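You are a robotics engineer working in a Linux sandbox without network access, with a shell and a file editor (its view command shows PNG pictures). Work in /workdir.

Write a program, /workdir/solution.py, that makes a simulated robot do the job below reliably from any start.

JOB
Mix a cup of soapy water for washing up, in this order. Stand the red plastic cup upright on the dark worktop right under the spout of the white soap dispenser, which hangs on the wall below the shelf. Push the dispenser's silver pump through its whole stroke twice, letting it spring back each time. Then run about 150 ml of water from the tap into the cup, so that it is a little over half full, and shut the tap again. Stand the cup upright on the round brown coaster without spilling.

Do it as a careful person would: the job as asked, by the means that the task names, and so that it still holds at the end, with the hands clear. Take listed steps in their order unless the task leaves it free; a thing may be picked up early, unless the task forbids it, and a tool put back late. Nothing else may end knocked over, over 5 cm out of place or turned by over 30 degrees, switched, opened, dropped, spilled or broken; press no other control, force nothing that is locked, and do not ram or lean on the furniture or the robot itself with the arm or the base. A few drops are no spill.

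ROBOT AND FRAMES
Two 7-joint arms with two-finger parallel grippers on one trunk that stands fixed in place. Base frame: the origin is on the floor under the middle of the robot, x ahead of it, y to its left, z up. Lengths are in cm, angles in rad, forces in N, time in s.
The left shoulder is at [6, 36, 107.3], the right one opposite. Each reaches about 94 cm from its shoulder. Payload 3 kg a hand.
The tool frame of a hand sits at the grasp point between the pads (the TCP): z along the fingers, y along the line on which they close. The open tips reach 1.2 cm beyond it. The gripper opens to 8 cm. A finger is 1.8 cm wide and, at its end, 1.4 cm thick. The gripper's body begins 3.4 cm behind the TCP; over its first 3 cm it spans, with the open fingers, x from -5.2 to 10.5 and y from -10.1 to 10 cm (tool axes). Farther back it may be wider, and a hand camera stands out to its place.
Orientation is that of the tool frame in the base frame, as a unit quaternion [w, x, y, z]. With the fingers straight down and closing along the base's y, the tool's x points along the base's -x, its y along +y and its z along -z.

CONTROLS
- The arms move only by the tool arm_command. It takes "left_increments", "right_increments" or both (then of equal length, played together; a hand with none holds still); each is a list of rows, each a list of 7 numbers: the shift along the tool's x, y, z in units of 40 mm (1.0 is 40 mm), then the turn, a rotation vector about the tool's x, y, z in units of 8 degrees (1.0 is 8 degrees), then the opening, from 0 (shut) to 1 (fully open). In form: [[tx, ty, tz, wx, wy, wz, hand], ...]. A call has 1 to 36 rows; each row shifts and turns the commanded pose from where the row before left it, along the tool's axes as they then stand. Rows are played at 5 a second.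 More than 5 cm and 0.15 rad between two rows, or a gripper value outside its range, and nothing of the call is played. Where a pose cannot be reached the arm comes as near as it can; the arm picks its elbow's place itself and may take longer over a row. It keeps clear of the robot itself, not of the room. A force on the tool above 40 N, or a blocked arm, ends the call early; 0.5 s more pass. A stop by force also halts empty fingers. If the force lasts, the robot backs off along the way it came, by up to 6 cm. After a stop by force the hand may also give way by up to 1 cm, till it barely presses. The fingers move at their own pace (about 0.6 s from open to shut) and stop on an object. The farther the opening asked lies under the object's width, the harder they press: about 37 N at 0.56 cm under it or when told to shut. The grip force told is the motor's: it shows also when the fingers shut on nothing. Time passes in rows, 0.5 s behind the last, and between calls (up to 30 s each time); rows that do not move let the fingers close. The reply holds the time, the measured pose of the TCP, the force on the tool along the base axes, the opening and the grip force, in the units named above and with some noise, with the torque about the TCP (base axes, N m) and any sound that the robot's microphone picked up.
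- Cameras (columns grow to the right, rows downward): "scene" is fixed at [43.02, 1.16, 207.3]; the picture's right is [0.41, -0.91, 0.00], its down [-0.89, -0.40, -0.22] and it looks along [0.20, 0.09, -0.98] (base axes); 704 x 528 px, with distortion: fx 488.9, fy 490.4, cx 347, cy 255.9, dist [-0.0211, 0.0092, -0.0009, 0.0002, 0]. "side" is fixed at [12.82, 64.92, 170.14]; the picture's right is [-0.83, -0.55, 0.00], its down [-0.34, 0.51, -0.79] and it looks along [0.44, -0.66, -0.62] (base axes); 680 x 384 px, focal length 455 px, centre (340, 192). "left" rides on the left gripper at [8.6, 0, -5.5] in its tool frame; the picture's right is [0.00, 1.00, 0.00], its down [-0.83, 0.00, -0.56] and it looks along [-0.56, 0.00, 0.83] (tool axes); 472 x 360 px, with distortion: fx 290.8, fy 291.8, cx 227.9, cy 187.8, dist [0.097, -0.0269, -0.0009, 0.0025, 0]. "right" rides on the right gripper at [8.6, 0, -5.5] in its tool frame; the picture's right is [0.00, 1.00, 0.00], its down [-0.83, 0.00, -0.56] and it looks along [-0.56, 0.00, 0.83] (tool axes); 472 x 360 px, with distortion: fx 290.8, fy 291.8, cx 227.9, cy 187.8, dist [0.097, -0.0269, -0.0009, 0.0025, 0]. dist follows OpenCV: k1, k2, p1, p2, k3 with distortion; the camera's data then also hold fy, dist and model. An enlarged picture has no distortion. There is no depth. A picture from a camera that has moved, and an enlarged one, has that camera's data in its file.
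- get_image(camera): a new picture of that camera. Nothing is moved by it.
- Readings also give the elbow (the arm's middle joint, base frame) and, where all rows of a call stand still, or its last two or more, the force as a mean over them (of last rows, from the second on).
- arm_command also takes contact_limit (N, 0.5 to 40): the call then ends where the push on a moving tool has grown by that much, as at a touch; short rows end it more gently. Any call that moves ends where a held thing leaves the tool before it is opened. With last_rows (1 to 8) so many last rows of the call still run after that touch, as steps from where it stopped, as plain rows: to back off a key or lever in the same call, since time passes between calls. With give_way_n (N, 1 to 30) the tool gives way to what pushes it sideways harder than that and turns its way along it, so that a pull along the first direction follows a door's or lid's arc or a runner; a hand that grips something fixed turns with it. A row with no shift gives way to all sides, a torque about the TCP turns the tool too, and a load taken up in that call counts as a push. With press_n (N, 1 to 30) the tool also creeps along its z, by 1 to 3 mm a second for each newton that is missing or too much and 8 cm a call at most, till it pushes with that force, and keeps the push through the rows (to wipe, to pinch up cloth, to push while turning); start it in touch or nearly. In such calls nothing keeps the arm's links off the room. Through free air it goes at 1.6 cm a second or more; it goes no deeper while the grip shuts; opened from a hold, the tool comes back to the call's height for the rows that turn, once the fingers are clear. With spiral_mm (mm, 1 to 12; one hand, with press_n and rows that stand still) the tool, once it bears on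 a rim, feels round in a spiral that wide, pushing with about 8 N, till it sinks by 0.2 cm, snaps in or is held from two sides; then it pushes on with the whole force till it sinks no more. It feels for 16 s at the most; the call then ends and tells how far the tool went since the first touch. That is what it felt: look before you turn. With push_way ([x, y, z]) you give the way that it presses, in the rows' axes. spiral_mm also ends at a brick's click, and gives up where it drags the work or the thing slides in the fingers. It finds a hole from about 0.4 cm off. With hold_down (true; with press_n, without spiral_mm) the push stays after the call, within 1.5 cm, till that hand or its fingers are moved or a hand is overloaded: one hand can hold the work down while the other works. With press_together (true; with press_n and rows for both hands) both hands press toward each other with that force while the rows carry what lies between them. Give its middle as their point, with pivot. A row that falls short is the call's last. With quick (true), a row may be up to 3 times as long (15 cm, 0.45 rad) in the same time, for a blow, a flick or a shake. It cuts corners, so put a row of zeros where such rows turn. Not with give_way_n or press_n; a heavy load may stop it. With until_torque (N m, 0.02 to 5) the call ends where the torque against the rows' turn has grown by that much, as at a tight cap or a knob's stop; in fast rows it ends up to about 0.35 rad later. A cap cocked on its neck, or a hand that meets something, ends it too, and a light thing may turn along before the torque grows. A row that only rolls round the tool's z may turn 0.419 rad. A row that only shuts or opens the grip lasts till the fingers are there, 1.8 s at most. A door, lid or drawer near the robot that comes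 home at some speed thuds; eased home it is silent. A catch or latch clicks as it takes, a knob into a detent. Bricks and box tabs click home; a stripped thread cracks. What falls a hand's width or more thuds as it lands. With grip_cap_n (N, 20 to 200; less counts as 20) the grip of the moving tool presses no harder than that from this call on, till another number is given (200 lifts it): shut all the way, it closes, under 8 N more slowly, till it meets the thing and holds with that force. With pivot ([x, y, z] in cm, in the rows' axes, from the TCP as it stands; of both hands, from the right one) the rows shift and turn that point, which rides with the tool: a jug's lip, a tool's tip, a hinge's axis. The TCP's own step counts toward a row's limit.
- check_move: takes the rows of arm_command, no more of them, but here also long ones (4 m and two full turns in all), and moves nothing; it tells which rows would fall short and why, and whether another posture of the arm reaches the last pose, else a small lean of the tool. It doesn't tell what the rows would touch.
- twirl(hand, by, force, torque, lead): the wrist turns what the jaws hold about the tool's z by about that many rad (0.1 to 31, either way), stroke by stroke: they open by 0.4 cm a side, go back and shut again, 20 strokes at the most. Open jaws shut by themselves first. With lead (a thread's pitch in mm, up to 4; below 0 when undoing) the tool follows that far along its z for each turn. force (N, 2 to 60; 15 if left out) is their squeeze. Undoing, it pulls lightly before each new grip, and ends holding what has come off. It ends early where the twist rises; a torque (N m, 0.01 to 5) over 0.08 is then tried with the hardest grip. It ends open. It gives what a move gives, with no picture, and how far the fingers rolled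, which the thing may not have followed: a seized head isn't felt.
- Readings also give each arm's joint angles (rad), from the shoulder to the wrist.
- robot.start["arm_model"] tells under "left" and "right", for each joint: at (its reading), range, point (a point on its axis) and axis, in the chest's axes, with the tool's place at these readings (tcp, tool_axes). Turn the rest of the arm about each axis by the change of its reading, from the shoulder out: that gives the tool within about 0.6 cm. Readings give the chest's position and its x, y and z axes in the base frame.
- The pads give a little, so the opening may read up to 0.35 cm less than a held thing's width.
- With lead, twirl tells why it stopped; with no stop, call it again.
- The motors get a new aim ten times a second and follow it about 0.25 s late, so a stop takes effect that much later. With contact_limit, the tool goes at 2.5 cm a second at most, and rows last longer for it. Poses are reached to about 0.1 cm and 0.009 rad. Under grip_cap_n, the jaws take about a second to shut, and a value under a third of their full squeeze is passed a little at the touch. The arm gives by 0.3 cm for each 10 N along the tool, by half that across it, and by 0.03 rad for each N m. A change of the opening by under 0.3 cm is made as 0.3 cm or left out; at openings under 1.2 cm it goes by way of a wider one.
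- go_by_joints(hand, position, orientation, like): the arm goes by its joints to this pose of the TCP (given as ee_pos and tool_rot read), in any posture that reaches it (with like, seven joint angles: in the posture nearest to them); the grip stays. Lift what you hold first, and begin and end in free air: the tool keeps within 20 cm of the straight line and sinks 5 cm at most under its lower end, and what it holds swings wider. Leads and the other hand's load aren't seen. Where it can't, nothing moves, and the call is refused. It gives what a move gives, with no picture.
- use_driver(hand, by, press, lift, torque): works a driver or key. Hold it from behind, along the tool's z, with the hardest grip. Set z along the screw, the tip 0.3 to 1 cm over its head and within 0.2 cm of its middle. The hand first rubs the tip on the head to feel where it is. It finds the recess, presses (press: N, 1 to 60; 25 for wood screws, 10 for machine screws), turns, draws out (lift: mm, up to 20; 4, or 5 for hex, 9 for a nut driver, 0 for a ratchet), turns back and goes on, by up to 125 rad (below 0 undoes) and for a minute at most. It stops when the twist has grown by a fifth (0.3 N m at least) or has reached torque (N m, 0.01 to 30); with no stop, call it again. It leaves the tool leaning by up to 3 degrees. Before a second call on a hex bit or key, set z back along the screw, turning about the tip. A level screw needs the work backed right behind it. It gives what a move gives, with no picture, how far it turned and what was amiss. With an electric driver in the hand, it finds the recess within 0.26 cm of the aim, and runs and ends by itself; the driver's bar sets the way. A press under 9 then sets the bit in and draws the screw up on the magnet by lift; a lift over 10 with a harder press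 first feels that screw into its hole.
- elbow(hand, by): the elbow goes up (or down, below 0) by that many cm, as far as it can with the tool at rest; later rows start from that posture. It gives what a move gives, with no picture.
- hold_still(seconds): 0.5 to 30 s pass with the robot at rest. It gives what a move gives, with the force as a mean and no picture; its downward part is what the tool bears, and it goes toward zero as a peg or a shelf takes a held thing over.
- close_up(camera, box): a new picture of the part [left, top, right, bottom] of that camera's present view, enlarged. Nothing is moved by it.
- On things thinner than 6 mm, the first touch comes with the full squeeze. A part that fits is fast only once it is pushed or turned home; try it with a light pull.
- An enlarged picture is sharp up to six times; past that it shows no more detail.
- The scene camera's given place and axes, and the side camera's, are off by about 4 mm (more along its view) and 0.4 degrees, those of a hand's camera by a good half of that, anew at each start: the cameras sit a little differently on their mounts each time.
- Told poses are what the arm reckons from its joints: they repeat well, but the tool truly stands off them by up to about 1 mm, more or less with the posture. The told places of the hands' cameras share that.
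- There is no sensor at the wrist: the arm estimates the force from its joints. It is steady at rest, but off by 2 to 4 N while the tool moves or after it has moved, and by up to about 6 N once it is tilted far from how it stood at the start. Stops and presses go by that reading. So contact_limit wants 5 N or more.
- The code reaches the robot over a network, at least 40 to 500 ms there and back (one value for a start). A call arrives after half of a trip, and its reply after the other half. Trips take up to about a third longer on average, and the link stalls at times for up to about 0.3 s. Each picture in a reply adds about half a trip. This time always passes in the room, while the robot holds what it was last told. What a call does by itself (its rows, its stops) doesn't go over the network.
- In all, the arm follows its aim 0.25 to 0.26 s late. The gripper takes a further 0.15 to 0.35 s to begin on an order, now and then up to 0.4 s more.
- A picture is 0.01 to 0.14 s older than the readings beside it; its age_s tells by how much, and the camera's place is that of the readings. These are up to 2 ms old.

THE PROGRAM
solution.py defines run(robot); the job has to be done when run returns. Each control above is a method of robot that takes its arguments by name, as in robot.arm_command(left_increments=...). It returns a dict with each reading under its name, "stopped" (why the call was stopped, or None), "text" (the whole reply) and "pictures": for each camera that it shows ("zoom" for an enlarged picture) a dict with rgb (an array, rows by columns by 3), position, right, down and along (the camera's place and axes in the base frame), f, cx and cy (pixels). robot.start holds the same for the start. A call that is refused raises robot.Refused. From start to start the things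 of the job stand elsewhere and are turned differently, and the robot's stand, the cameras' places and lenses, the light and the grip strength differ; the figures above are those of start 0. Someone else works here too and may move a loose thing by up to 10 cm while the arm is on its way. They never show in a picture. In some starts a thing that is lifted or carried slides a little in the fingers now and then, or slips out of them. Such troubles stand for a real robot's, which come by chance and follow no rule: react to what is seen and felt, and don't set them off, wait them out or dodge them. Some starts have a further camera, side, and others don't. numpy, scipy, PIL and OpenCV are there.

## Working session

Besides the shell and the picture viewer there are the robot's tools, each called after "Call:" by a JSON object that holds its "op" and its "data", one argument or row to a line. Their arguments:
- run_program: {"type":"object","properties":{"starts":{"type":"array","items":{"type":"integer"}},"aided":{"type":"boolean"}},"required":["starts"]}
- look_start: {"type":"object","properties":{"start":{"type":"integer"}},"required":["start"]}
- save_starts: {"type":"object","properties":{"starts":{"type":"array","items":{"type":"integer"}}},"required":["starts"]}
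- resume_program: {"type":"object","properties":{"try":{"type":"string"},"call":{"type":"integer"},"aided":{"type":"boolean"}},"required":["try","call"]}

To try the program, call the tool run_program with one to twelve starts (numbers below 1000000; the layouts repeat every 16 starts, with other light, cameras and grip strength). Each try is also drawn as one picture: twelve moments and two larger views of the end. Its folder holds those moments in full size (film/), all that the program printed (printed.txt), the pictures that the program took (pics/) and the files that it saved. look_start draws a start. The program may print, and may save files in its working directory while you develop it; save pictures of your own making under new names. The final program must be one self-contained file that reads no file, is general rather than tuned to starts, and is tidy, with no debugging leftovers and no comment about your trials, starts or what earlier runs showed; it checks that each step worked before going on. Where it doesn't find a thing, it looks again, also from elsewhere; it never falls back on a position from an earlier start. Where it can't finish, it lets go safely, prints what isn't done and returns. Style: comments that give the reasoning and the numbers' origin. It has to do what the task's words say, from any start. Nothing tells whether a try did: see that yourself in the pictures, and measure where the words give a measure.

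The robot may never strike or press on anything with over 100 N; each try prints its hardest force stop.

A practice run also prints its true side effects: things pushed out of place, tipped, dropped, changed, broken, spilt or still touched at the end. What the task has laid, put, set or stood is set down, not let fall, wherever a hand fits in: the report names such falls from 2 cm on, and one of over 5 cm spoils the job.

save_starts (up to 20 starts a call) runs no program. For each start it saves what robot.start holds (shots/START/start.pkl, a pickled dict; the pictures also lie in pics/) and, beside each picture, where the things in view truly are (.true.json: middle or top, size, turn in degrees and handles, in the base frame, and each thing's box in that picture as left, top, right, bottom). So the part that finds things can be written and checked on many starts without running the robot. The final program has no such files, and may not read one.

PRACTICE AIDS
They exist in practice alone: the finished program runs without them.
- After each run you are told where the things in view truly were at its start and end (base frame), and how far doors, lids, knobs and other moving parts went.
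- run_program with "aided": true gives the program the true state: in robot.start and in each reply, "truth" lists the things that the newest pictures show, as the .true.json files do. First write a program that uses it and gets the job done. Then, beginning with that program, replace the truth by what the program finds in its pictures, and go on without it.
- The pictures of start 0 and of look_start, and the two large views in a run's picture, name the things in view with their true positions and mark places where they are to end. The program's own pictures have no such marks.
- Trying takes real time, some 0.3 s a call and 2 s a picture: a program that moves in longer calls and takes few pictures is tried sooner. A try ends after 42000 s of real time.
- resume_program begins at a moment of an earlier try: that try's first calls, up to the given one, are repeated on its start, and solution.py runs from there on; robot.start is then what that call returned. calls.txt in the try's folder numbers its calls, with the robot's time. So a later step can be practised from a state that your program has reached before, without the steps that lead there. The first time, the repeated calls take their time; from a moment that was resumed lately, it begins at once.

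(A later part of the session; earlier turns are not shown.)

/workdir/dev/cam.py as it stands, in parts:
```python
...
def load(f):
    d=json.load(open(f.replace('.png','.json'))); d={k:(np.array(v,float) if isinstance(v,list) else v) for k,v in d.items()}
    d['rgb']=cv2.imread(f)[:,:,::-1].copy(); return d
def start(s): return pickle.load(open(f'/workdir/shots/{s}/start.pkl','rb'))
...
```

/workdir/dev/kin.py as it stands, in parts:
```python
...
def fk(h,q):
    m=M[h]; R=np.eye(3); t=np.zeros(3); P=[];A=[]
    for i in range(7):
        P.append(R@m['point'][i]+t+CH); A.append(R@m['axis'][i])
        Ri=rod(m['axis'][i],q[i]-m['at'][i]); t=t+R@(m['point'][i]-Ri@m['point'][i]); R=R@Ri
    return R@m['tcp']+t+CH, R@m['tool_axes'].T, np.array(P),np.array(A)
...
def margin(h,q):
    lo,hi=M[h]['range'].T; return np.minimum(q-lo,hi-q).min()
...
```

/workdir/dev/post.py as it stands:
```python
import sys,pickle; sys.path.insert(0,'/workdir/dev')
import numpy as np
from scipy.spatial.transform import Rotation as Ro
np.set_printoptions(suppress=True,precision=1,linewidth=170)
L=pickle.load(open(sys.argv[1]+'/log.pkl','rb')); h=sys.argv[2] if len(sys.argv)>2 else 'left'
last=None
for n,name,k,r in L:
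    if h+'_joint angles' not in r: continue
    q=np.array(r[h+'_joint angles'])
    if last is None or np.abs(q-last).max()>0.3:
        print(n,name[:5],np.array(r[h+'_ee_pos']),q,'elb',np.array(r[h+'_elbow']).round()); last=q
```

```bash
cd /workdir; cat > dev/lim.py <<'E'
import pickle,sys,numpy as np,glob
np.set_printoptions(suppress=True,precision=2,linewidth=200)
S=pickle.load(open(glob.glob('shots/*/start.pkl')[0],'rb'))
for run in sys.argv[1:]:
    try: L=pickle.load(open(run+'/log.pkl','rb'))
    except Exception: continue
    out=[]
    for side in ('left','right'):
        R=np.array(S['arm_model'][side]['range'])
        Q=[(n,np.array(r[side+'_joint angles'])) for n,name,k,r in L if side+'_joint angles' in r]
        m=np.array([np.minimum(q-R[:,0],R[:,1]-q) for n,q in Q])
        for j in range(7):
            ns=[Q[i][0] for i in np.where(m[:,j]<0.04)[0]]
            if ns: out.append(f'{side[0]}q{j+1}@{ns[0]}..{ns[-1]}({len(ns)})')
        if side=='left':
            d=[np.array(r['left_joint angles']).round(1) for n,name,k,r in L if k.get('contact_limit')==5 and 'left_increments' in k]
    print(run[5:],int(run.split('start')[1])%16,d[-1] if d else '',' '.join(out))
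E
python3 dev/lim.py runs/012_* runs/017_* runs/018_* runs/021_* runs/022_*; python3 dev/post.py runs/018_start48 | tail -8; ls dev
```

```text
012_start32 0 [ 1.7  0.6 -1.5  2.4 -0.4  0.1  1.3] lq4@21..21(1)
012_start33 1 [ 1.4  0.6 -1.1  2.1 -0.3  0.   1. ] 
012_start34 2 [-0.9  0.5  1.3  2.2 -1.8  0.7  1.8] 
012_start35 3 [-0.1  0.4  0.6  2.  -1.5  0.6  1.8] 
012_start36 4 [-0.8 -0.6  1.4  2.8  0.1 -0.1  0.8] lq4@24..49(3) lq6@139..195(53) lq7@43..43(1)
012_start37 5 [ 0.3 -0.7  0.4  3.  -1.1  0.4  1.8] lq4@26..184(8) lq7@20..28(4)
012_start38 6 [ 0.9  0.5 -0.6  1.8 -0.8  0.2  1.4] 
012_start39 7 [ 2.3  0.6 -2.   2.8 -0.5 -0.2  1.1] lq1@185..185(1) lq4@24..33(6) lq7@27..31(3)
012_start40 8 [-1.9 -0.6  2.1  2.1 -0.2 -0.   0.9] lq4@21..24(2) lq7@119..120(2)
012_start41 9 [ 1.9  0.6 -1.6  2.6 -0.3  0.1  1.3] lq4@21..23(2)
012_start42 10 [ 1.4  0.8 -1.1  2.   0.6  0.1  0.3] lq3@34..36(2)
012_start43 11 [-0.1 -0.2  0.5  2.6 -1.5  0.4  2. ] lq4@22..24(2)
017_start19 3 [ 0.2  0.5  0.2  1.8 -1.3  0.5  1.6] 
017_start32 0 [ 1.8  0.7 -1.5  2.4 -0.3  0.3  1.4] lq4@21..21(1)
017_start36 4 [ 1.5 -0.5 -1.1  2.6 -1.8  0.7  1.9] lq4@24..26(2) lq7@24..119(5)
017_start4 4 [ 1.5 -0.4 -1.1  2.6 -1.8  0.7  1.9] lq4@24..26(2) lq7@24..178(5)
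017_start40 8 [ 0.2  0.5  0.1  1.7 -1.2  0.6  1.7] lq4@21..28(5)
017_start43 11 [-0.1 -0.2  0.5  2.6 -1.5  0.4  2. ] lq4@22..24(2)
018_start44 12 [ 0.  -0.   0.2  2.4 -1.7  0.3  2. ] 
018_start45 13 [ 1.5 -0.6 -1.2  2.6 -1.7  1.2  2.1] lq2@29..31(2) lq4@27..37(7) lq7@25..230(9)
018_start46 14 [ 0.  -0.1  0.3  2.5 -1.6  0.4  2. ] lq4@24..27(3) lq7@37..37(1)
018_start47 15 [-0.1 -0.4  0.5  2.7 -1.1  0.6  2. ] lq4@39..43(3)
018_start48 0 [-0.2  0.5  0.4  1.8 -1.5  0.4  1.6] lq4@21..21(1) lq6@126..127(2) lq7@126..127(2)
018_start49 1 [ 1.5  0.7 -1.1  2.1  0.6  0.1  0.3] 
018_start50 2 [-0.1  0.2  0.4  2.2 -1.6  0.4  1.9] 
018_start51 3 [ 0.2  0.5  0.3  1.7 -1.4  0.5  1.6] 
018_start52 4 [ 1.6 -0.4 -1.1  2.6 -1.8  0.7  1.9] lq4@23..39(8) lq7@23..132(10)
018_start53 5  lq4@26..30(3)
021_start48 0 [ 1.8  0.7 -1.5  2.5 -0.1  0.1  1.1] lq4@21..21(1) lq7@120..120(1)
021_start53 5 [ 0.8 -0.6 -0.   2.9 -1.2  0.8  2.1] lq1@140..226(80) lq7@129..245(5)
021_start54 6 [ 1.1  0.6 -0.8  1.9 -0.5  0.2  1.2] 
021_start55 7 [-1.6  0.6  2.   2.7 -1.8  1.   2. ] lq4@24..33(6) lq7@27..224(5)
021_start56 8 [ 0.6  0.5 -0.4  1.7 -1.   0.5  1.6] lq4@21..28(4) lq7@155..268(2)
021_start57 9 [ 0.1 -0.   0.2  2.4 -1.4  0.6  2. ] lq7@32..123(3)
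021_start58 10 [ 0.3  0.4  0.1  1.9 -1.4  0.4  1.8] lq7@130..229(2)
021_start59 11 [ 0.4 -0.2  0.1  2.6 -1.6  0.4  2. ] lq4@22..38(5) lq7@30..227(6)
021_start60 12 [ 2.   0.5 -1.4  2.6  0.6 -0.2  0.2] lq4@21..21(1) lq7@114..114(1)
021_start61 13 [-0.4 -0.2  0.7  2.6 -1.1  0.7  2.1] lq2@30..32(2) lq4@28..38(6) lq7@225..234(5)
022_start62 14 [-1.5  0.4  2.   2.6 -1.7  0.7  2. ] lq4@24..26(2) lq7@234..234(1)
022_start63 15 [-2.4  0.4  2.8  2.7 -1.3  0.9  2.1] lq3@251..258(6) lq4@27..34(4) lq7@251..258(5)
022_start64 0 [-0.6  0.1  0.9  2.3 -1.4  0.8  2. ] lq4@21..21(1) lq7@124..237(2)
022_start65 1 [-0.7  0.7  1.2  2.1 -2.   0.9  1.9] lq7@123..273(4)
022_start66 2 [-0.9  0.5  1.3  2.2 -1.8  0.7  1.8] lq4@29..31(2) lq7@251..251(1)
022_start67 3 [ 0.3  0.5  0.   1.8 -1.3  0.4  1.6] lq7@131..245(2)
022_start68 4 [-1.7  0.4  2.1  2.6 -1.8  0.7  2. ] lq4@24..52(3) lq7@24..147(5)
022_start69 5 [-2.   0.6  2.8  2.9 -1.3  1.   2.1] lq3@253..260(6) lq4@26..34(4) lq7@26..260(9)
022_start70 6 [ 1.   0.6 -0.8  1.9 -0.6  0.2  1.3] 
022_start71 7 [ 2.3  0.6 -1.9  2.9 -0.2 -0.2  0.9] lq1@274..274(1) lq4@25..49(10) lq7@27..145(7)
022_start72 8 [-0.4  0.7  0.8  1.8 -1.7  1.   1.9] 
022_start73 9 [ 0.1 -0.   0.2  2.4 -1.4  0.6  2. ] lq4@21..22(2)
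98 go_by [ 41.5  20.  132. ] [ 0.3 -0.3  0.1  1.7  0.1  2.   0.4] elb [  5.  36. 140.]
103 arm_c [ 68.2  18.8 113. ] [ 0.2  0.1  0.1  2.  -0.4  0.7  0.7] elb [ 16.  33. 138.]
105 arm_c [ 68.3  18.9 103.2] [ 0.3  0.2 -0.   2.1 -1.4  0.3  1.7] elb [ 19.  33. 137.]
109 arm_c [77.5 20.5 99.6] [ 0.2  0.4 -0.   1.8 -1.3  0.2  1.6] elb [ 27.  32. 132.]
116 arm_c [ 64.6  16.9 101.4] [ 0.3  0.1 -0.   2.2 -1.5  0.3  1.8] elb [ 18.  32. 138.]
122 arm_c [ 58.2  -2.7 101.5] [ 0.3  0.3  0.2  2.  -1.9 -0.1  1.7] elb [ 22.  30. 135.]
124 arm_c [ 60.6  -9.1 101.4] [ 0.9  0.5 -0.5  1.6 -1.9 -0.4  1.8] elb [ 23.  21. 131.]
126 arm_c [ 62.5 -14.2 101.3] [ 0.8  0.8 -0.4  1.2 -2.1 -0.6  2.1] elb [ 27.  18. 125.]
V.py
brief.sh
build.sh
cam.py
coll.py
cup.py
flow.py
kin.py
level.py
lib0.py
lim.py
loads.py
log.py
m1.jpg
mont.py
pads.py
post.py
pr.sh
sum.sh
t1.py
t2.py
t3.py
tab.py
tail.py
```

```bash
cd /workdir; cat dev/kin.py; cat dev/tab.py | head -30; python3 dev/tab.py 2>&1 | cut -c1-200 | head -20; python3 - <<'E'
import pickle,glob
for run in sorted(glob.glob('runs/02[12]_*')):
    L=pickle.load(open(run+'/log.pkl','rb'))
    for n,name,k,r in L:
        if name=='check_move' and 'every row is in reach'!=r['text'].strip(): print(run[5:],n,r['text'][:330].replace('\n',' '))
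E
```

```text
import sys; sys.path.insert(0,'/workdir/dev')
from lib0 import *
S=pickle.load(open('/workdir/shots/0/start.pkl','rb'))
M={h:{k:np.array(v,float) for k,v in S['arm_model'][h].items()} for h in('left','right')}
CH=np.array([0,0,107.3])
def rod(a,t):
    K=np.array([[0,-a[2],a[1]],[a[2],0,-a[0]],[-a[1],a[0],0]]); return np.eye(3)+np.sin(t)*K+(1-np.cos(t))*K@K
def fk(h,q):
    m=M[h]; R=np.eye(3); t=np.zeros(3); P=[];A=[]
    for i in range(7):
        P.append(R@m['point'][i]+t+CH); A.append(R@m['axis'][i])
        Ri=rod(m['axis'][i],q[i]-m['at'][i]); t=t+R@(m['point'][i]-Ri@m['point'][i]); R=R@Ri
    return R@m['tcp']+t+CH, R@m['tool_axes'].T, np.array(P),np.array(A)
def ik(h,p,R,q,it=80,bias=0.0):
    q=np.array(q,float); lo,hi=M[h]['range'].T
    for k in range(it):
        p0,R0,P,A=fk(h,q)
        e=np.r_[(p-p0)/30,cv2.Rodrigues(R@R0.T)[0].ravel()]
        if np.linalg.norm(e)<2e-4 and k>0: return q,True
        J=np.vstack([np.cross(A,p0-P).T/30,A.T])
        w=1/(1+np.abs((hi-lo)**2*(2*q-hi-lo)/(4*(hi-q+1e-3)**2*(q-lo+1e-3)**2))*bias)
        dq=w*(J.T@np.linalg.solve((J*w)@J.T+1e-4*np.eye(6),e))
        dq*=min(1,0.3/np.abs(dq).max()); q=np.clip(q+dq,lo,hi)
    return q,False
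def margin(h,q):
    lo,hi=M[h]['range'].T; return np.minimum(q-lo,hi-q).min()
if __name__=='__main__':
    rng=np.random.default_rng(0); h='left'; lo,hi=M[h]['range'].T
    for x,y in [(27,18),(27,30),(32,29),(35,12),(37,17),(41,28),(45,18),(55,30)]:
        print(x,y)
        for yaw in [-150,-120,-90,-60,-30,0,30,60,90]:
            best=None
            for k in range(25):
                q,ok=ik(h,np.array([x,y,99.5]),aim(yaw,45,180),np.clip(M[h]['at']+rng.normal(0,0.9,7),lo,hi),it=40)
                if ok:
                    P=fk(h,q)[2]
                    if P[3,2]<112 or P[4,2]<103 or abs(q[4])>2.3: continue
                    if best is None or margin(h,q)>best[0]: best=(margin(h,q),q,P)
            if best and best[0]>0.1: print('   ',yaw,round(best[0],2),best[1].round(1),best[2][3].round(),best[2][4].round())
import json,glob,pickle,sys
for s in sorted(int(p.split('/')[1]) for p in glob.glob('shots/*')):
    T={}
    for f in glob.glob(f'shots/{s}/pics/*.true.json'):
        for t in json.load(open(f))['things']: T[t['name']]=t
    d=pickle.load(open(f'shots/{s}/start.pkl','rb'))
    print(s,list(d['pictures']),d['left_ee_pos'],d['left_tool_rot'],d['right_ee_pos'],d['chest position'],d['pictures']['left']['rgb'].shape,d['pictures']['left']['f'],d['pictures']['scene']['f'])
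    for n,t in sorted(T.items()):
        print('   ',n,{k:v for k,v in t.items() if k not in('name','box','moves')})
0 ['scene', 'right', 'left', 'side'] [34.55, 22.15, 145.52] [0.0, 0.001, 1.0, 0.001] [39.54, -10.86, 141.54] [-0.01, -0.0, 107.28] (360, 472, 3) 290.8 488.9
    coaster {'centre': [62.9, 25.2, 91.3], 'size': [10.0, 10.0, 0.6], 'yaw': 157.0, 'tilt': 0, 'foot_top_z': [91.0, 91.6]}
    dish soap pump {'centre': [79.4, 21.0, 121.9], 'handles': [[78.8, 21.0, 121.9]], 'axis': [1.0, 0.0, 0.0], 'now': -0.0, 'shut_open': [0.0, 1.1]}
    plastic cup {'centre': [44.4, 17.7, 96.0], 'size': [7.4, 7.2, 10.0], 'yaw': 91.0, 'tilt': 0, 'foot_top_z': [91.0, 101.0]}
    spot under the soap dispenser {'top': [78.0, 21.0, 91.0], 'size': [15.0, 15.0], 'yaw': -90.0}
    tap spout {'centre': [75.0, -17.0, 118.2], 'handles': [[63.8, -17.0, 114.6]], 'axis': [0.0, 0.0, 1.0], 'pivot': [82.8, -17.0, 100.2], 'now': 0.0, 'shut_open': [0.0, 60.0]}
1 ['scene', 'right', 'left', 'side'] [43.31, 21.83, 142.46] [0.0, 0.0, 1.0, 0.0] [44.41, -19.54, 139.18] [-0.01, -0.02, 107.3] (360, 472, 3) 290.8 468.7
    coaster {'centre': [69.9, 12.1, 91.3], 'size': [10.0, 10.0, 0.6], 'yaw': -110.0, 'tilt': 0, 'foot_top_z': [91.0, 91.6]}
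    dish soap pump {'centre': [79.4, 16.0, 121.9], 'handles': [[78.7, 16.0, 121.9]], 'axis': [1.0, 0.0, 0.0], 'now': -0.0, 'shut_open': [0.0, 1.1]}
    plastic cup {'centre': [54.9, 15.2, 96.0], 'size': [7.4, 7.2, 10.0], 'yaw': 77.0, 'tilt': 0, 'foot_top_z': [91.0, 101.0]}
    spot under the soap dispenser {'top': [78.0, 16.0, 91.0], 'size': [15.0, 15.0], 'yaw': -90.0}
    tap spout {'centre': [75.0, -22.0, 118.2], 'handles': [[63.8, -22.0, 114.6]], 'axis': [0.0, 0.0, 1.0], 'pivot': [82.8, -22.0, 100.2], 'now': 0.0, 'shut_open': [0.0, 60.0]}
    tumbler {'centre': [77.6, 5.0, 161.6], 'size': [8.0, 7.8, 9.2], 'yaw': -90.0, 'tilt': 0, 'foot_top_z': [157.0, 166.2]}
2 ['scene', 'right', 'left', 'side'] [36.33, 19.08, 144.82] [0.0, 0.001, 1.0, 0.0] [33.08, -5.84, 144.16] [-0.02, -0.0, 107.31] (360, 472, 3) 290.8 545.3
    coaster {'centre': [66.3, 17.3, 91.3], 'size': [10.0, 10.0, 0.6], 'yaw': -59.0, 'tilt': 0, 'foot_top_z': [91.0, 91.6]}
    dial {'centre': [70.6, 38.0, 161.8], 'axis': [0.0, 0.0, -1.0], 'pivot': [70.6, 38.0, 160.9], 'now': 0.0, 'shut_open': [0.0, 355.0]}
    dish soap pump {'centre': [74.4, 21.0, 121.9], 'handles': [[73.8, 21.0, 121.9]], 'axis': [1.0, 0.0, 0.0], 'now': -0.0, 'shut_open': [0.0, 1.1]}
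    kitchen timer {'centre': [70.6, 38.0, 158.7], 'size': [6.2, 6.2, 3.4], 'yaw': -90.0, 'tilt': 0, 'foot_top_z': [157.0, 160.4]}
    plastic cup {'centre': [46.4, 14.6, 96.0], 'size': [7.4, 7.2, 10.0], 'yaw': 42.0, 'tilt': 0, 'foot_top_z': [91.0, 101.0]}
    spot under the soap dispenser {'top': [73.0, 21.0, 91.0], 'size': [15.0, 15.0], 'yaw': -90.0}
021_start53 227 left hand would fall short: row 6 (row 6: the arm would meet the robot's body; short by 7.7 cm and 0.0 rad; another posture of the arm reaches the last pose)
021_start53 228 left hand would fall short: row 5, 6 (row 5: the arm would meet the robot's body; short by 6.2 cm and 0.0 rad; another posture of the arm reaches the last pose)
021_start55 17 left hand would fall short: row 4, 5 (row 4: joint 4, 7 at its end (1 is at the shoulder); short by 2.6 cm and 0.0 rad; another posture of the arm reaches the last pose)
021_start55 18 left hand would fall short: row 4, 5 (row 4: joint 2, 4 at its end (1 is at the shoulder); short by 6.2 cm and 0.0 rad; another posture of the arm reaches the last pose)
021_start59 24 left hand would fall short: row 3 (row 3: joint 4, 7 at its end (1 is at the shoulder); short by 9.8 cm and 0.0 rad; another posture of the arm reaches the last pose)
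021_start59 25 left hand would fall short: row 3, 4 (row 3: joint 4, 7 at its end (1 is at the shoulder); short by 4.2 cm and 0.0 rad; another posture of the arm reaches the last pose)
021_start61 17 left hand would fall short: row 4, 5 (row 4: joint 4, 7 at its end (1 is at the shoulder); short by 3.3 cm and 0.0 rad; another posture of the arm reaches the last pose)
021_start61 18 left hand would fall short: row 4, 5 (row 4: the arm would meet the robot's body; short by 7.0 cm and 0.0 rad; another posture of the arm reaches the last pose)
021_start61 19 left hand would fall short: row 5 (row 5: joint 2, 4 at its end (1 is at the shoulder); short by 8.1 cm and 0.0 rad; no clear posture reaches the last pose from here; it does with the tool turned by [-0.157, -0.052, -0.192] rad about the base axes)
022_start62 17 left hand would fall short: row 4, 5 (row 4: joint 4, 7 at its end (1 is at the shoulder); short by 0.5 cm and 0.0 rad; another posture of the arm reaches the last pose)
022_start62 18 left hand would fall short: row 4, 5 (row 4: joint 2, 4 at its end (1 is at the shoulder); short by 5.9 cm and 0.0 rad; another posture of the arm reaches the last pose)
022_start63 17 left hand would fall short: row 4, 5 (row 4: joint 4, 7 at its end (1 is at the shoulder); short by 4.3 cm and 0.0 rad; another posture of the arm reaches the last pose)
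022_start63 18 left hand would fall short: row 4, 5 (row 4: joint 2, 4 at its end (1 is at the shoulder); short by 8.3 cm and 0.0 rad; another posture of the arm reaches the last pose)
022_start63 19 left hand would fall short: row 4, 5 (row 4: joint 4, 7 at its end (1 is at the shoulder); short by 0.7 cm and 0.0 rad; another posture of the arm reaches the last pose)
022_start66 23 left hand would fall short: row 3 (row 3: joint 2, 4 at its end (1 is at the shoulder); short by 5.1 cm and 0.0 rad; another posture of the arm reaches the last pose)
022_start66 24 left hand would fall short: row 3, 4 (row 3: joint 2, 4 at its end (1 is at the shoulder); short by 10.0 cm and 0.0 rad; another posture of the arm reaches the last pose)
022_start68 17 left hand would fall short: row 4, 5 (row 4: joint 2, 4 at its end (1 is at the shoulder); short by 9.4 cm and 0.0 rad; another posture of the arm reaches the last pose)
022_start68 18 left hand would fall short: row 4, 5 (row 4: joint 4 at its end (1 is at the shoulder); short by 5.0 cm and 0.0 rad; another posture of the arm reaches the last pose)
022_start68 47 left hand would fall short: row 4 (row 4: joint 2, 4 at its end (1 is at the shoulder); short by 3.8 cm and 0.0 rad; another posture of the arm reaches the last pose)
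022_start69 234 left hand would fall short: row 6 (row 6: the arm would meet the robot's body; short by 5.6 cm and 0.0 rad; another posture of the arm reaches the last pose)
022_start69 235 left hand would fall short: row 5, 6 (row 5: the arm would meet the robot's body; short by 6.7 cm and 0.0 rad; another posture of the arm reaches the last pose)
022_start71 17 left hand would fall short: row 4, 5 (row 4: joint 4, 7 at its end (1 is at the shoulder); short by 2.6 cm and 0.0 rad; another posture of the arm reaches the last pose)
022_start71 18 left hand would fall short: row 4, 5 (row 4: joint 2, 4 at its end (1 is at the shoulder); short by 6.2 cm and 0.0 rad; another posture of the arm reaches the last pose)
022_start71 34 left hand would fall short: row 2, 3 (row 2: joint 4, 7 at its end (1 is at the shoulder); short by 2.6 cm and 0.0 rad; another posture of the arm reaches the last pose)
022_start71 35 left hand would fall short: row 2, 3 (row 2: joint 2, 4 at its end (1 is at the shoulder); short by 6.3 cm and 0.0 rad; another posture of the arm reaches the last pose)
```

```bash
cd /workdir; cat > dev/man.py <<'E'
import sys; sys.path.insert(0,'/workdir/dev')
from kin import *
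from scipy.spatial.transform import Rotation as Ro
np.set_printoptions(suppress=True,precision=1,linewidth=200)
def axes(h,p): return Ro.from_euler('ZY',[h,90+p],degrees=True).as_matrix()
def jac(q):
    p0,R0,P,A=fk('left',q); return np.vstack([np.cross(A,p0-P).T/30,A.T])
def ikfree(p,R,q):
    q=np.array(q,float)
    for k in range(60):
        p0,R0,P,A=fk('left',q); e=np.r_[(p-p0)/30,cv2.Rodrigues(R@R0.T)[0].ravel()]
        if np.linalg.norm(e)<1e-5: return q
        J=jac(q); dq=J.T@np.linalg.solve(J@J.T+1e-5*np.eye(6),e); q=q+dq*min(1,0.2/np.abs(dq).max())
    return None
def manifold(p,R,q,step=0.1,n=60):
    q=ikfree(p,R,q); out=[]
    for sgn in (-1,1):
        qq=q.copy(); d=sgn*np.linalg.svd(jac(q))[2][-1]; part=[]
        for i in range(n):
            v=np.linalg.svd(jac(qq))[2][-1]; d=v if v@d>0 else -v
            qq=ikfree(p,R,qq+step*d)
            if qq is None or fk('left',qq)[2][3,2]<122: break
            part.append(qq)
        out=part[::-1]+[q] if sgn<0 else out+part
    return out
if __name__=='__main__':
    for x,y,h in [(53.7,15,10),(53.7,15,-15),(53.7,-2.7,-33),(57.5,-15.8,-40),(36.7,16.6,20),(47.8,26,40)]:
        print('--',x,y,h)
        for q in manifold(np.array([x,y,101.]),axes(h,42),[0.1,-0.1,0.3,2.5,-1.5,0.4,1.9],n=90)[::7]:
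            P=fk('left',q)[2]; print('  ',q,P[3].round(),P[4].round(),'' if margin('left',q)>0 else 'X')
E
python3 dev/man.py
```

```text
-- 53.7 15 10
   [ 2.  -1.1 -1.4  2.6 -2.   1.4  1.8] [ 25.  57. 123.] [ 38.  21. 116.] 
   [ 1.9 -0.6 -1.3  2.5 -1.8  1.   1.9] [ 18.  50. 134.] [ 39.  21. 117.] 
   [ 1.5 -0.3 -1.1  2.5 -1.6  0.6  2. ] [ 13.  40. 139.] [ 39.  21. 117.] 
   [ 1.  -0.1 -0.6  2.5 -1.6  0.5  2. ] [ 11.  36. 140.] [ 39.  21. 117.] 
   [ 0.5 -0.1 -0.1  2.5 -1.5  0.4  2. ] [ 10.  35. 140.] [ 39.  21. 117.] 
   [ 0.  -0.1  0.4  2.5 -1.5  0.4  2. ] [  9.  33. 140.] [ 39.  21. 117.] 
   [-0.5 -0.2  0.9  2.5 -1.5  0.3  1.9] [  8.  30. 139.] [ 39.  21. 117.] 
   [-0.9 -0.4  1.2  2.5 -1.2  0.1  1.8] [  5.  24. 138.] [ 39.  21. 116.] 
   [-0.9 -0.6  1.3  2.6 -0.7 -0.   1.4] [  3.  19. 135.] [ 36.  21. 114.] 
   [-0.9 -0.6  1.4  2.7 -0.2 -0.1  1. ] [  2.  18. 134.] [ 34.  19. 111.] 
   [-0.9 -0.6  1.5  2.7  0.4 -0.1  0.6] [  1.  16. 133.] [ 33.  16. 109.] 
   [-0.9 -0.7  1.6  2.6  0.9  0.   0.1] [  1.  14. 131.] [ 33.  13. 108.] 
   [-1.  -1.   1.6  2.5  1.4  0.2 -0.2] [ -3.  10. 125.] [ 33.  10. 108.] 
-- 53.7 15 -15
   [ 1.8 -1.1 -1.4  2.6 -2.1  0.9  1.4] [ 21.  60. 124.] [ 40.  28. 114.] 
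   [ 1.7 -0.6 -1.4  2.5 -2.   0.5  1.7] [ 16.  50. 135.] [ 42.  27. 115.] 
   [ 1.5 -0.2 -1.2  2.5 -2.1  0.2  2. ] [ 13.  40. 139.] [ 43.  26. 117.] 
   [ 1.  -0.1 -0.7  2.4 -2.2  0.1  2.2] [ 12.  36. 139.] [ 44.  25. 118.] X
   [ 0.5 -0.1 -0.2  2.4 -2.2  0.   2.2] [ 12.  35. 139.] [ 44.  25. 119.] X
   [ 0.  -0.1  0.3  2.4 -2.3  0.   2.3] [ 12.  34. 139.] [ 44.  24. 119.] X
   [-0.5 -0.1  0.8  2.4 -2.4 -0.   2.4] [ 12.  33. 139.] [ 45.  23. 120.] X
   [-0.9 -0.1  1.2  2.3 -2.6 -0.   2.7] [ 11.  31. 139.] [ 45.  21. 121.] X
   [-1.  -0.2  1.4  2.3 -3.  -0.1  3.2] [ 11.  28. 139.] [ 44.  17. 121.] X
   [-1.1 -0.2  1.6  2.3 -3.4 -0.1  3.7] [ 10.  26. 138.] [ 42.  13. 120.] X
   [-1.  -0.3  1.6  2.3 -3.8 -0.   4.3] [  8.  24. 137.] [ 39.  11. 118.] X
   [-0.9 -0.5  1.5  2.4 -4.2  0.1  4.8] [  4.  19. 135.] [ 36.  11. 114.] X
   [-0.9 -0.9  1.5  2.5 -4.3  0.5  5.1] [ -2.  11. 126.] [ 34.  12. 112.] X
-- 53.7 -2.7 -33
   [-0.8  1.   1.6  2.3 -2.   0.8  1.3] [ 31.  49. 123.] [ 44.  14. 113.] 
   [-0.7  0.6  1.3  2.2 -1.9  0.4  1.6] [ 25.  41. 133.] [ 45.  13. 115.] 
   [-0.3  0.3  0.9  2.2 -1.9  0.2  1.7] [ 21.  34. 136.] [ 46.  12. 116.] 
   [ 0.1  0.2  0.4  2.1 -2.   0.   1.9] [ 19.  31. 137.] [ 47.  12. 117.] 
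   [ 0.6  0.2 -0.   2.1 -2.  -0.   2. ] [ 18.  29. 137.] [ 47.  11. 118.] 
   [ 1.   0.2 -0.4  2.  -2.3 -0.1  2.3] [ 17.  26. 136.] [ 48.   9. 119.] X
   [ 1.1  0.3 -0.5  2.  -2.7 -0.1  2.8] [ 16.  24. 136.] [ 47.   5. 121.] X
   [ 1.2  0.3 -0.5  1.9 -3.2 -0.1  3.3] [ 16.  23. 136.] [ 45.   1. 121.] X
   [ 1.3  0.3 -0.5  2.  -3.6 -0.1  3.9] [ 14.  22. 136.] [ 41.  -2. 120.] X
   [ 1.5  0.3 -0.6  2.  -4.  -0.1  4.3] [ 13.  21. 136.] [ 38.  -2. 117.] X
   [ 1.8  0.4 -1.   2.1 -4.3  0.   4.7] [  9.  19. 135.] [ 36.  -2. 115.] X
   [ 2.1  0.7 -1.3  2.2 -4.4  0.3  5. ] [  2.  13. 130.] [ 35.  -0. 113.] X
-- 57.5 -15.8 -40
   [ 1.9  1.  -1.3  1.8  1.8  0.5 -1. ] [  5.   7. 122.] [ 39.  -9. 111.] 
   [ 1.7  0.7 -0.9  1.8  1.5  0.2 -1. ] [ 10.  12. 129.] [ 39. -10. 111.] 
   [ 1.3  0.5 -0.4  1.9  1.2 -0.  -0.9] [ 15.  15. 131.] [ 38.  -9. 111.] 
   [ 1.1  0.5 -0.3  1.9  0.7 -0.1 -0.5] [ 17.  18. 132.] [ 39.  -6. 109.] 
   [ 1.   0.5 -0.2  2.   0.2 -0.1 -0. ] [ 18.  19. 132.] [ 41.  -2. 108.] 
   [ 1.   0.4 -0.3  2.  -0.3 -0.1  0.4] [ 19.  20. 132.] [ 44.   0. 109.] 
   [ 0.9  0.4 -0.2  1.9 -0.8 -0.1  0.9] [ 21.  21. 132.] [ 47.   2. 111.] 
   [ 0.6  0.5  0.1  1.9 -1.3  0.   1.2] [ 23.  23. 132.] [ 49.   2. 113.] 
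   [ 0.2  0.5  0.5  1.8 -1.5  0.2  1.3] [ 26.  27. 131.] [ 50.   2. 113.] 
   [-0.1  0.7  1.   1.8 -1.7  0.4  1.3] [ 31.  33. 128.] [ 50.   2. 113.] 
-- 36.7 16.6 20
   [ 2.  -1.2 -1.   2.9 -1.7  1.8  2.1] [ 24.  58. 122.] [ 23.  19. 118.] X
   [ 1.7 -0.9 -0.8  2.9 -1.5  1.4  2.1] [ 15.  55. 132.] [ 23.  19. 118.] X
   [ 1.3 -0.6 -0.4  2.9 -1.3  1.1  2.1] [  6.  50. 137.] [ 22.  19. 118.] X
   [ 0.8 -0.6 -0.   2.9 -1.2  0.8  2. ] [ -1.  44. 138.] [ 22.  20. 118.] 
   [ 0.4 -0.6  0.4  3.  -1.   0.6  1.9] [ -7.  38. 137.] [ 21.  20. 117.] 
   [ 0.1 -0.8  0.7  3.  -0.6  0.4  1.6] [-13.  32. 134.] [ 19.  20. 115.] 
   [-0.  -0.9  1.   3.  -0.1  0.4  1.3] [-16.  28. 130.] [ 18.  19. 113.] 
   [-0.1 -1.1  1.2  3.   0.5  0.4  0.9] [-19.  25. 125.] [ 17.  17. 111.] 
-- 47.8 26 40
   [ 1.8 -1.2 -1.2  2.7 -1.8  1.8  2.1] [ 21.  61. 122.] [ 33.  24. 118.] X
   [ 1.6 -0.7 -1.1  2.7 -1.6  1.4  2.2] [ 14.  54. 133.] [ 34.  24. 118.] X
   [ 1.2 -0.5 -0.7  2.7 -1.4  1.1  2.1] [  8.  46. 138.] [ 34.  24. 118.] X
   [ 0.7 -0.4 -0.3  2.7 -1.3  0.9  2.1] [  5.  40. 140.] [ 33.  24. 118.] X
   [ 0.2 -0.3  0.2  2.7 -1.2  0.7  2. ] [  3.  35. 140.] [ 33.  24. 118.] 
   [-0.2 -0.4  0.6  2.7 -1.   0.6  1.9] [  0.  30. 139.] [ 32.  24. 117.] 
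   [-0.5 -0.6  1.   2.8 -0.7  0.4  1.7] [ -3.  23. 136.] [ 31.  23. 116.] 
   [-0.7 -0.8  1.2  2.8 -0.2  0.3  1.3] [ -5.  17. 132.] [ 29.  22. 113.] 
   [-0.8 -0.9  1.3  2.8  0.4  0.3  1. ] [ -7.  13. 127.] [ 29.  19. 111.] 
```

```bash
cd /workdir; grep -h "kitchen" runs/02[12]_*/trace.txt | sed -E 's/.*kitchen //; s/nozzle.*//' | awk '{print}' | cut -c1-34 | sort | uniq | head -24; grep -h elbow runs/02[12]_*/trace.txt | cut -c1-120 | head -8; cat > dev/man2.py <<'E'
import sys; sys.path.insert(0,'/workdir/dev')
from man import *
np.set_printoptions(suppress=True,precision=2,linewidth=200)
for ox,oy in [(77.8,-12),(77.8,-22),(82.8,-12),(82.8,-22)]:
    for kx,ky in [(-24,32),(-24,23),(-24,14),(-22,7),(-20.5,0.7)]:
        row=[]
        for h in range(-40,31,10):
            try: Q=manifold(np.array([ox+kx,oy+ky,101.]),axes(h,42),[0.2,0.1,0.3,2.3,-1.5,0.4,1.9],step=0.2,n=25)
            except Exception: row.append('   -     '); continue
            Q=[q for q in Q if -2.6<q[4]<-0.5]
            q=max(Q,key=lambda q:fk('left',q)[2][3,2])
            row.append(f'{h}:{q[5]:.1f}/{q[6]:.2f}/{max(x[6] for x in Q):.1f}')
        print(ox,oy,kx,ky,' '.join(row))
E
python3 dev/man2.py
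```

```text
[ 77.45 -17.18   0.  ] -0.5 
[ 77.45 -22.     0.  ] 0.0 
[ 77.7  -11.57   0.  ] 0.5 
[ 77.7  -22.25   0.  ] 0.0 
[ 77.7 -17.    0. ] 0.0 
[ 77.7 -17.5   0. ] 0.0 
[ 77.95 -17.25   0.  ] 0.0 
[ 78.2 -12.5   0. ] 0.0 
[ 78.2 -17.    0. ] 0.0 
[ 78.2 -21.5   0. ] 0.0 
[ 78.2 -22.    0. ] 0.0 
[ 82.45 -17.     0.  ] 0.0 
[ 82.45 -17.25   0.  ] 0.0 
[ 82.45 -22.5    0.  ] 0.0 
[ 82.7  -17.25   0.  ] 0.0 
[ 82.7 -17.5   0. ] 0.0 
[ 83.2 -22.    0. ] 0.0 
[ 87.45 -17.25   0.  ] 0.0 
[ 87.45 -27.5    0.  ] 0.0 
[ 87.7  -17.25   0.  ] 0.0 
[ 87.95 -27.     0.  ] 0.0 
[129 t207] elbow [ 32.7   31.99 125.69] [ 24.39  21.98 130.39] [-0.05  0.05  0.06]
[20 t28] elbow [-21.8   31.19 123.7 ] [-10.69  47.89 132.71] [ 0.03 -0.01  0.03]
[37 t47] elbow [-14.71  18.71 125.7 ] [-11.5   27.19 133.41] [0.01 0.02 0.01]
[141 t225] elbow [ 34.29  36.3  123.5 ] [ 34.29  36.3  123.5 ] [0.06 0.03 0.11]
[45 t56] elbow [ 28.3   19.91 124.81] [ 29.09  22.07 125.7 ] [ 0.01 -0.06  0.02]
[63 t83] elbow [ 33.78  26.09 121.21] [ 32.91  25.3  122.48] [-0.04  0.04 -0.01]
[88 t122] elbow [ 33.21  25.51 122.08] [ 33.21  25.51 122.08] [0.01 0.02 0.  ]
[141 t199] elbow [ 30.39  18.81 120.7 ] [ 28.4   16.89 121.42] [-0.03 -0.05  0.01]Traceback (most recent call last):
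  File "/workdir/dev/man2.py", line 11, in <module>
    q=max(Q,key=lambda q:fk('left',q)[2][3,2])
ValueError: max() iterable argument is empty
```

```bash
cd /workdir; sed -i 's/<122: break/<112: break/' dev/man.py; cat > dev/man2.py <<'E'
import sys; sys.path.insert(0,'/workdir/dev')
from man import *
np.set_printoptions(suppress=True,precision=2,linewidth=200)
for ox,oy in [(77.8,-12),(77.8,-22),(82.8,-17),(87.8,-17),(87.8,-27)]:
    for kx,ky in [(-24,32),(-24,14),(-20.5,0.7)]:
        row=[]
        for h in range(-40,31,10):
            try:
                Q=manifold(np.array([ox+kx,oy+ky,101.]),axes(h,42),[0.2,0.3,0.3,2.1,-1.5,0.4,1.8],step=0.2,n=20)
                Q=[q for q in Q if -2.6<q[4]<-0.5]
                q=max(Q,key=lambda q:fk('left',q)[2][3,2])
            except Exception: row.append('   -     '); continue
            row.append(f'{h}:{q[3]:.1f}/{q[6]:.1f}/{max(x[6] for x in Q):.1f}')
        print(ox,oy,kx,ky,' '.join(row))
E
python3 dev/man2.py; grep -n "def water_in_cup" -A48 src/20_vision.py
```

```text
77.8 -12 -24 32 -40:2.3/1.8/1.8 -30:2.4/2.1/2.1 -20:2.4/2.3/2.3 -10:2.4/2.3/2.7 0:2.5/2.1/2.9 10:2.6/2.0/2.0 20:2.6/2.0/2.0 30:2.5/2.0/2.1
77.8 -12 -24 14 -40:2.1/2.4/2.4 -30:2.2/2.1/2.6 -20:2.3/1.9/2.9 -10:2.3/1.9/1.9 0:2.3/1.9/1.9 10:2.3/1.9/2.0 20:2.2/2.0/2.1 30:2.2/2.0/2.2
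77.8 -12 -20.5 0.7 -40:2.1/0.7/1.4 -30:1.9/1.5/1.6 -20:2.0/1.6/1.7 -10:1.9/1.7/1.7 0:1.9/1.8/1.8 10:1.8/1.8/1.9 20:1.8/1.9/2.0 30:1.7/2.0/2.1
77.8 -22 -24 32 -40:2.2/2.0/2.0 -30:2.3/2.3/2.3 -20:2.3/2.2/2.7 -10:2.4/2.0/2.9 0:2.4/1.9/2.0 10:2.4/2.0/2.0 20:2.4/2.0/2.0 30:2.3/2.0/2.1
77.8 -22 -24 14 -40:2.0/1.7/2.6 -30:2.1/1.7/1.8 -20:2.1/1.8/1.8 -10:2.1/1.8/1.8 0:2.1/1.9/1.9 10:2.0/1.9/2.0 20:2.0/1.9/2.1 30:1.9/2.0/2.1
77.8 -22 -20.5 0.7 -40:1.8/0.7/1.3 -30:1.7/1.3/1.4 -20:1.7/1.5/1.6 -10:1.6/1.6/1.7 0:1.6/1.7/1.8 10:1.5/1.7/1.8 20:1.3/1.8/1.9 30:1.2/1.8/2.0
82.8 -17 -24 32 -40:2.1/2.0/2.0 -30:2.2/2.1/2.1 -20:2.2/2.3/2.5 -10:2.3/2.0/2.7 0:2.3/1.9/2.9 10:2.4/1.9/1.9 20:2.3/1.9/2.0 30:2.3/2.0/2.1
82.8 -17 -24 14 -40:2.0/1.6/2.4 -30:2.0/1.7/2.6 -20:2.1/1.7/1.7 -10:2.1/1.8/1.8 0:2.1/1.8/1.8 10:2.0/1.9/1.9 20:2.0/1.9/2.0 30:1.9/2.0/2.1
82.8 -17 -20.5 0.7 -40:1.8/0.6/1.1 -30:1.7/1.1/1.3 -20:1.7/1.4/1.5 -10:1.7/1.5/1.6 0:1.6/1.6/1.7 10:1.5/1.7/1.8 20:1.4/1.8/1.9 30:1.3/1.8/1.9
87.8 -17 -24 32 -40:2.1/1.1/1.9 -30:2.0/2.2/2.2 -20:2.1/2.0/2.4 -10:2.2/1.9/2.8 0:2.2/1.8/1.9 10:2.2/1.9/1.9 20:2.2/1.9/1.9 30:2.2/1.9/2.0
87.8 -17 -24 14 -40:2.1/0.3/1.1 -30:2.1/0.7/1.4 -20:1.9/1.6/1.6 -10:2.0/1.6/1.7 0:1.9/1.7/1.8 10:1.9/1.8/1.8 20:1.8/1.8/1.9 30:1.8/1.9/2.0
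87.8 -17 -20.5 0.7 -40:1.6/0.4/0.9 -30:1.6/0.8/1.2 -20:1.6/1.2/1.4 -10:1.5/1.4/1.5 0:1.5/1.5/1.6 10:1.4/1.6/1.7 20:1.2/1.7/1.8 30:1.1/1.7/1.8
87.8 -27 -24 32 -40:2.0/1.3/2.2 -30:2.0/1.7/2.4 -20:2.0/1.7/2.7 -10:2.1/1.7/1.7 0:2.1/1.8/1.8 10:2.1/1.8/1.9 20:2.0/1.9/1.9 30:2.0/1.9/2.0
87.8 -27 -24 14 -40:1.9/0.5/1.1 -30:1.8/1.1/1.3 -20:1.8/1.4/1.5 -10:1.7/1.5/1.6 0:1.7/1.6/1.7 10:1.6/1.7/1.8 20:1.5/1.8/1.9 30:1.4/1.8/1.9
87.8 -27 -20.5 0.7 -40:1.2/0.5/0.8 -30:1.2/0.8/1.1 -20:1.2/1.0/1.2 -10:1.1/1.2/1.4 0:0.9/1.3/1.4 10:0.6/1.3/1.4    -         -     
324:def water_in_cup(view, foot):
325-    """The ml in the standing cup, from where its red far wall meets the grey surface, or None."""
326-    r, g, b = view.colours(0.8)
327-    heights = np.arange(0.2, 12, 0.05)
328-    radii = CUP[0][1] - CUP_WALL + (CUP[1][1] - CUP[0][1]) * heights / CUP[1][0]
329-    away = np.degrees(np.arctan2(*(foot - view.eye)[1::-1]))
330-    wall = np.array([foot + radii[:, None] * level(away + a) + heights[:, None] * UP for a in range(-30, 31, 5)])
331-    rise = gaussian_filter1d(view.sample(np.log(2 * r / (g + b)), wall).mean(axis=0), 3, order=1)
332-    # The far rim, where the red ends again, takes out an error in the cup's range.
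333-    rim = heights[np.argmin(np.where(heights > 8.5, rise, 0))]
334-    hidden = CUP[1][0] - 6.3 * (view.eye[2] - foot[2] - CUP[1][0]) / max(apart(view.eye, foot) - CUP[1][1], 1)
335-    rise = np.where((heights > hidden) & (heights < rim - 0.7), rise, 0)
336-    global LAST; LAST = rise.max(), heights[np.argmax(rise)], rim, hidden  #DEV
337-    if rise.max() < 0.012:
338-        return None
339-    return 0.05 * np.pi * np.sum(radii[heights < heights[np.argmax(rise)] + CUP[1][0] - rim] ** 2)
340-
341-
342-def coaster_past_cup(view, near):
343-    """The coaster within 11 cm of near, from the little that shows of it beside the held cup, or None."""
344-    cell, radius = 0.1, COASTER[1][1]
345-    steps = np.arange(-160, 161) * cell
346-    grid = level_grid(near[0] + steps, near[1] + steps, WORKTOP + 0.3)      # its outline shows half way up its edge
347-    clear = 1 - cv2.dilate(red_mask(view, close_by=True), np.ones((9, 9), np.uint8))
348-    votes = view.sample(clear * (2.0 * cork_mask(view) - 1), grid)      # for cork, against bare worktop
349-    disc = (np.hypot(steps[110:-110], steps[110:-110, None]) < radius).astype(np.float32)
350-    _, score, _, (j, i) = cv2.minMaxLoc(cv2.matchTemplate(votes, disc, cv2.TM_CCORR))
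351-    global LAST; LAST = score * cell ** 2  #DEV
352-    return np.append(grid[i + 50, j + 50, :2], WORKTOP) if score * cell ** 2 > 2.0 else None
353-
354-
```

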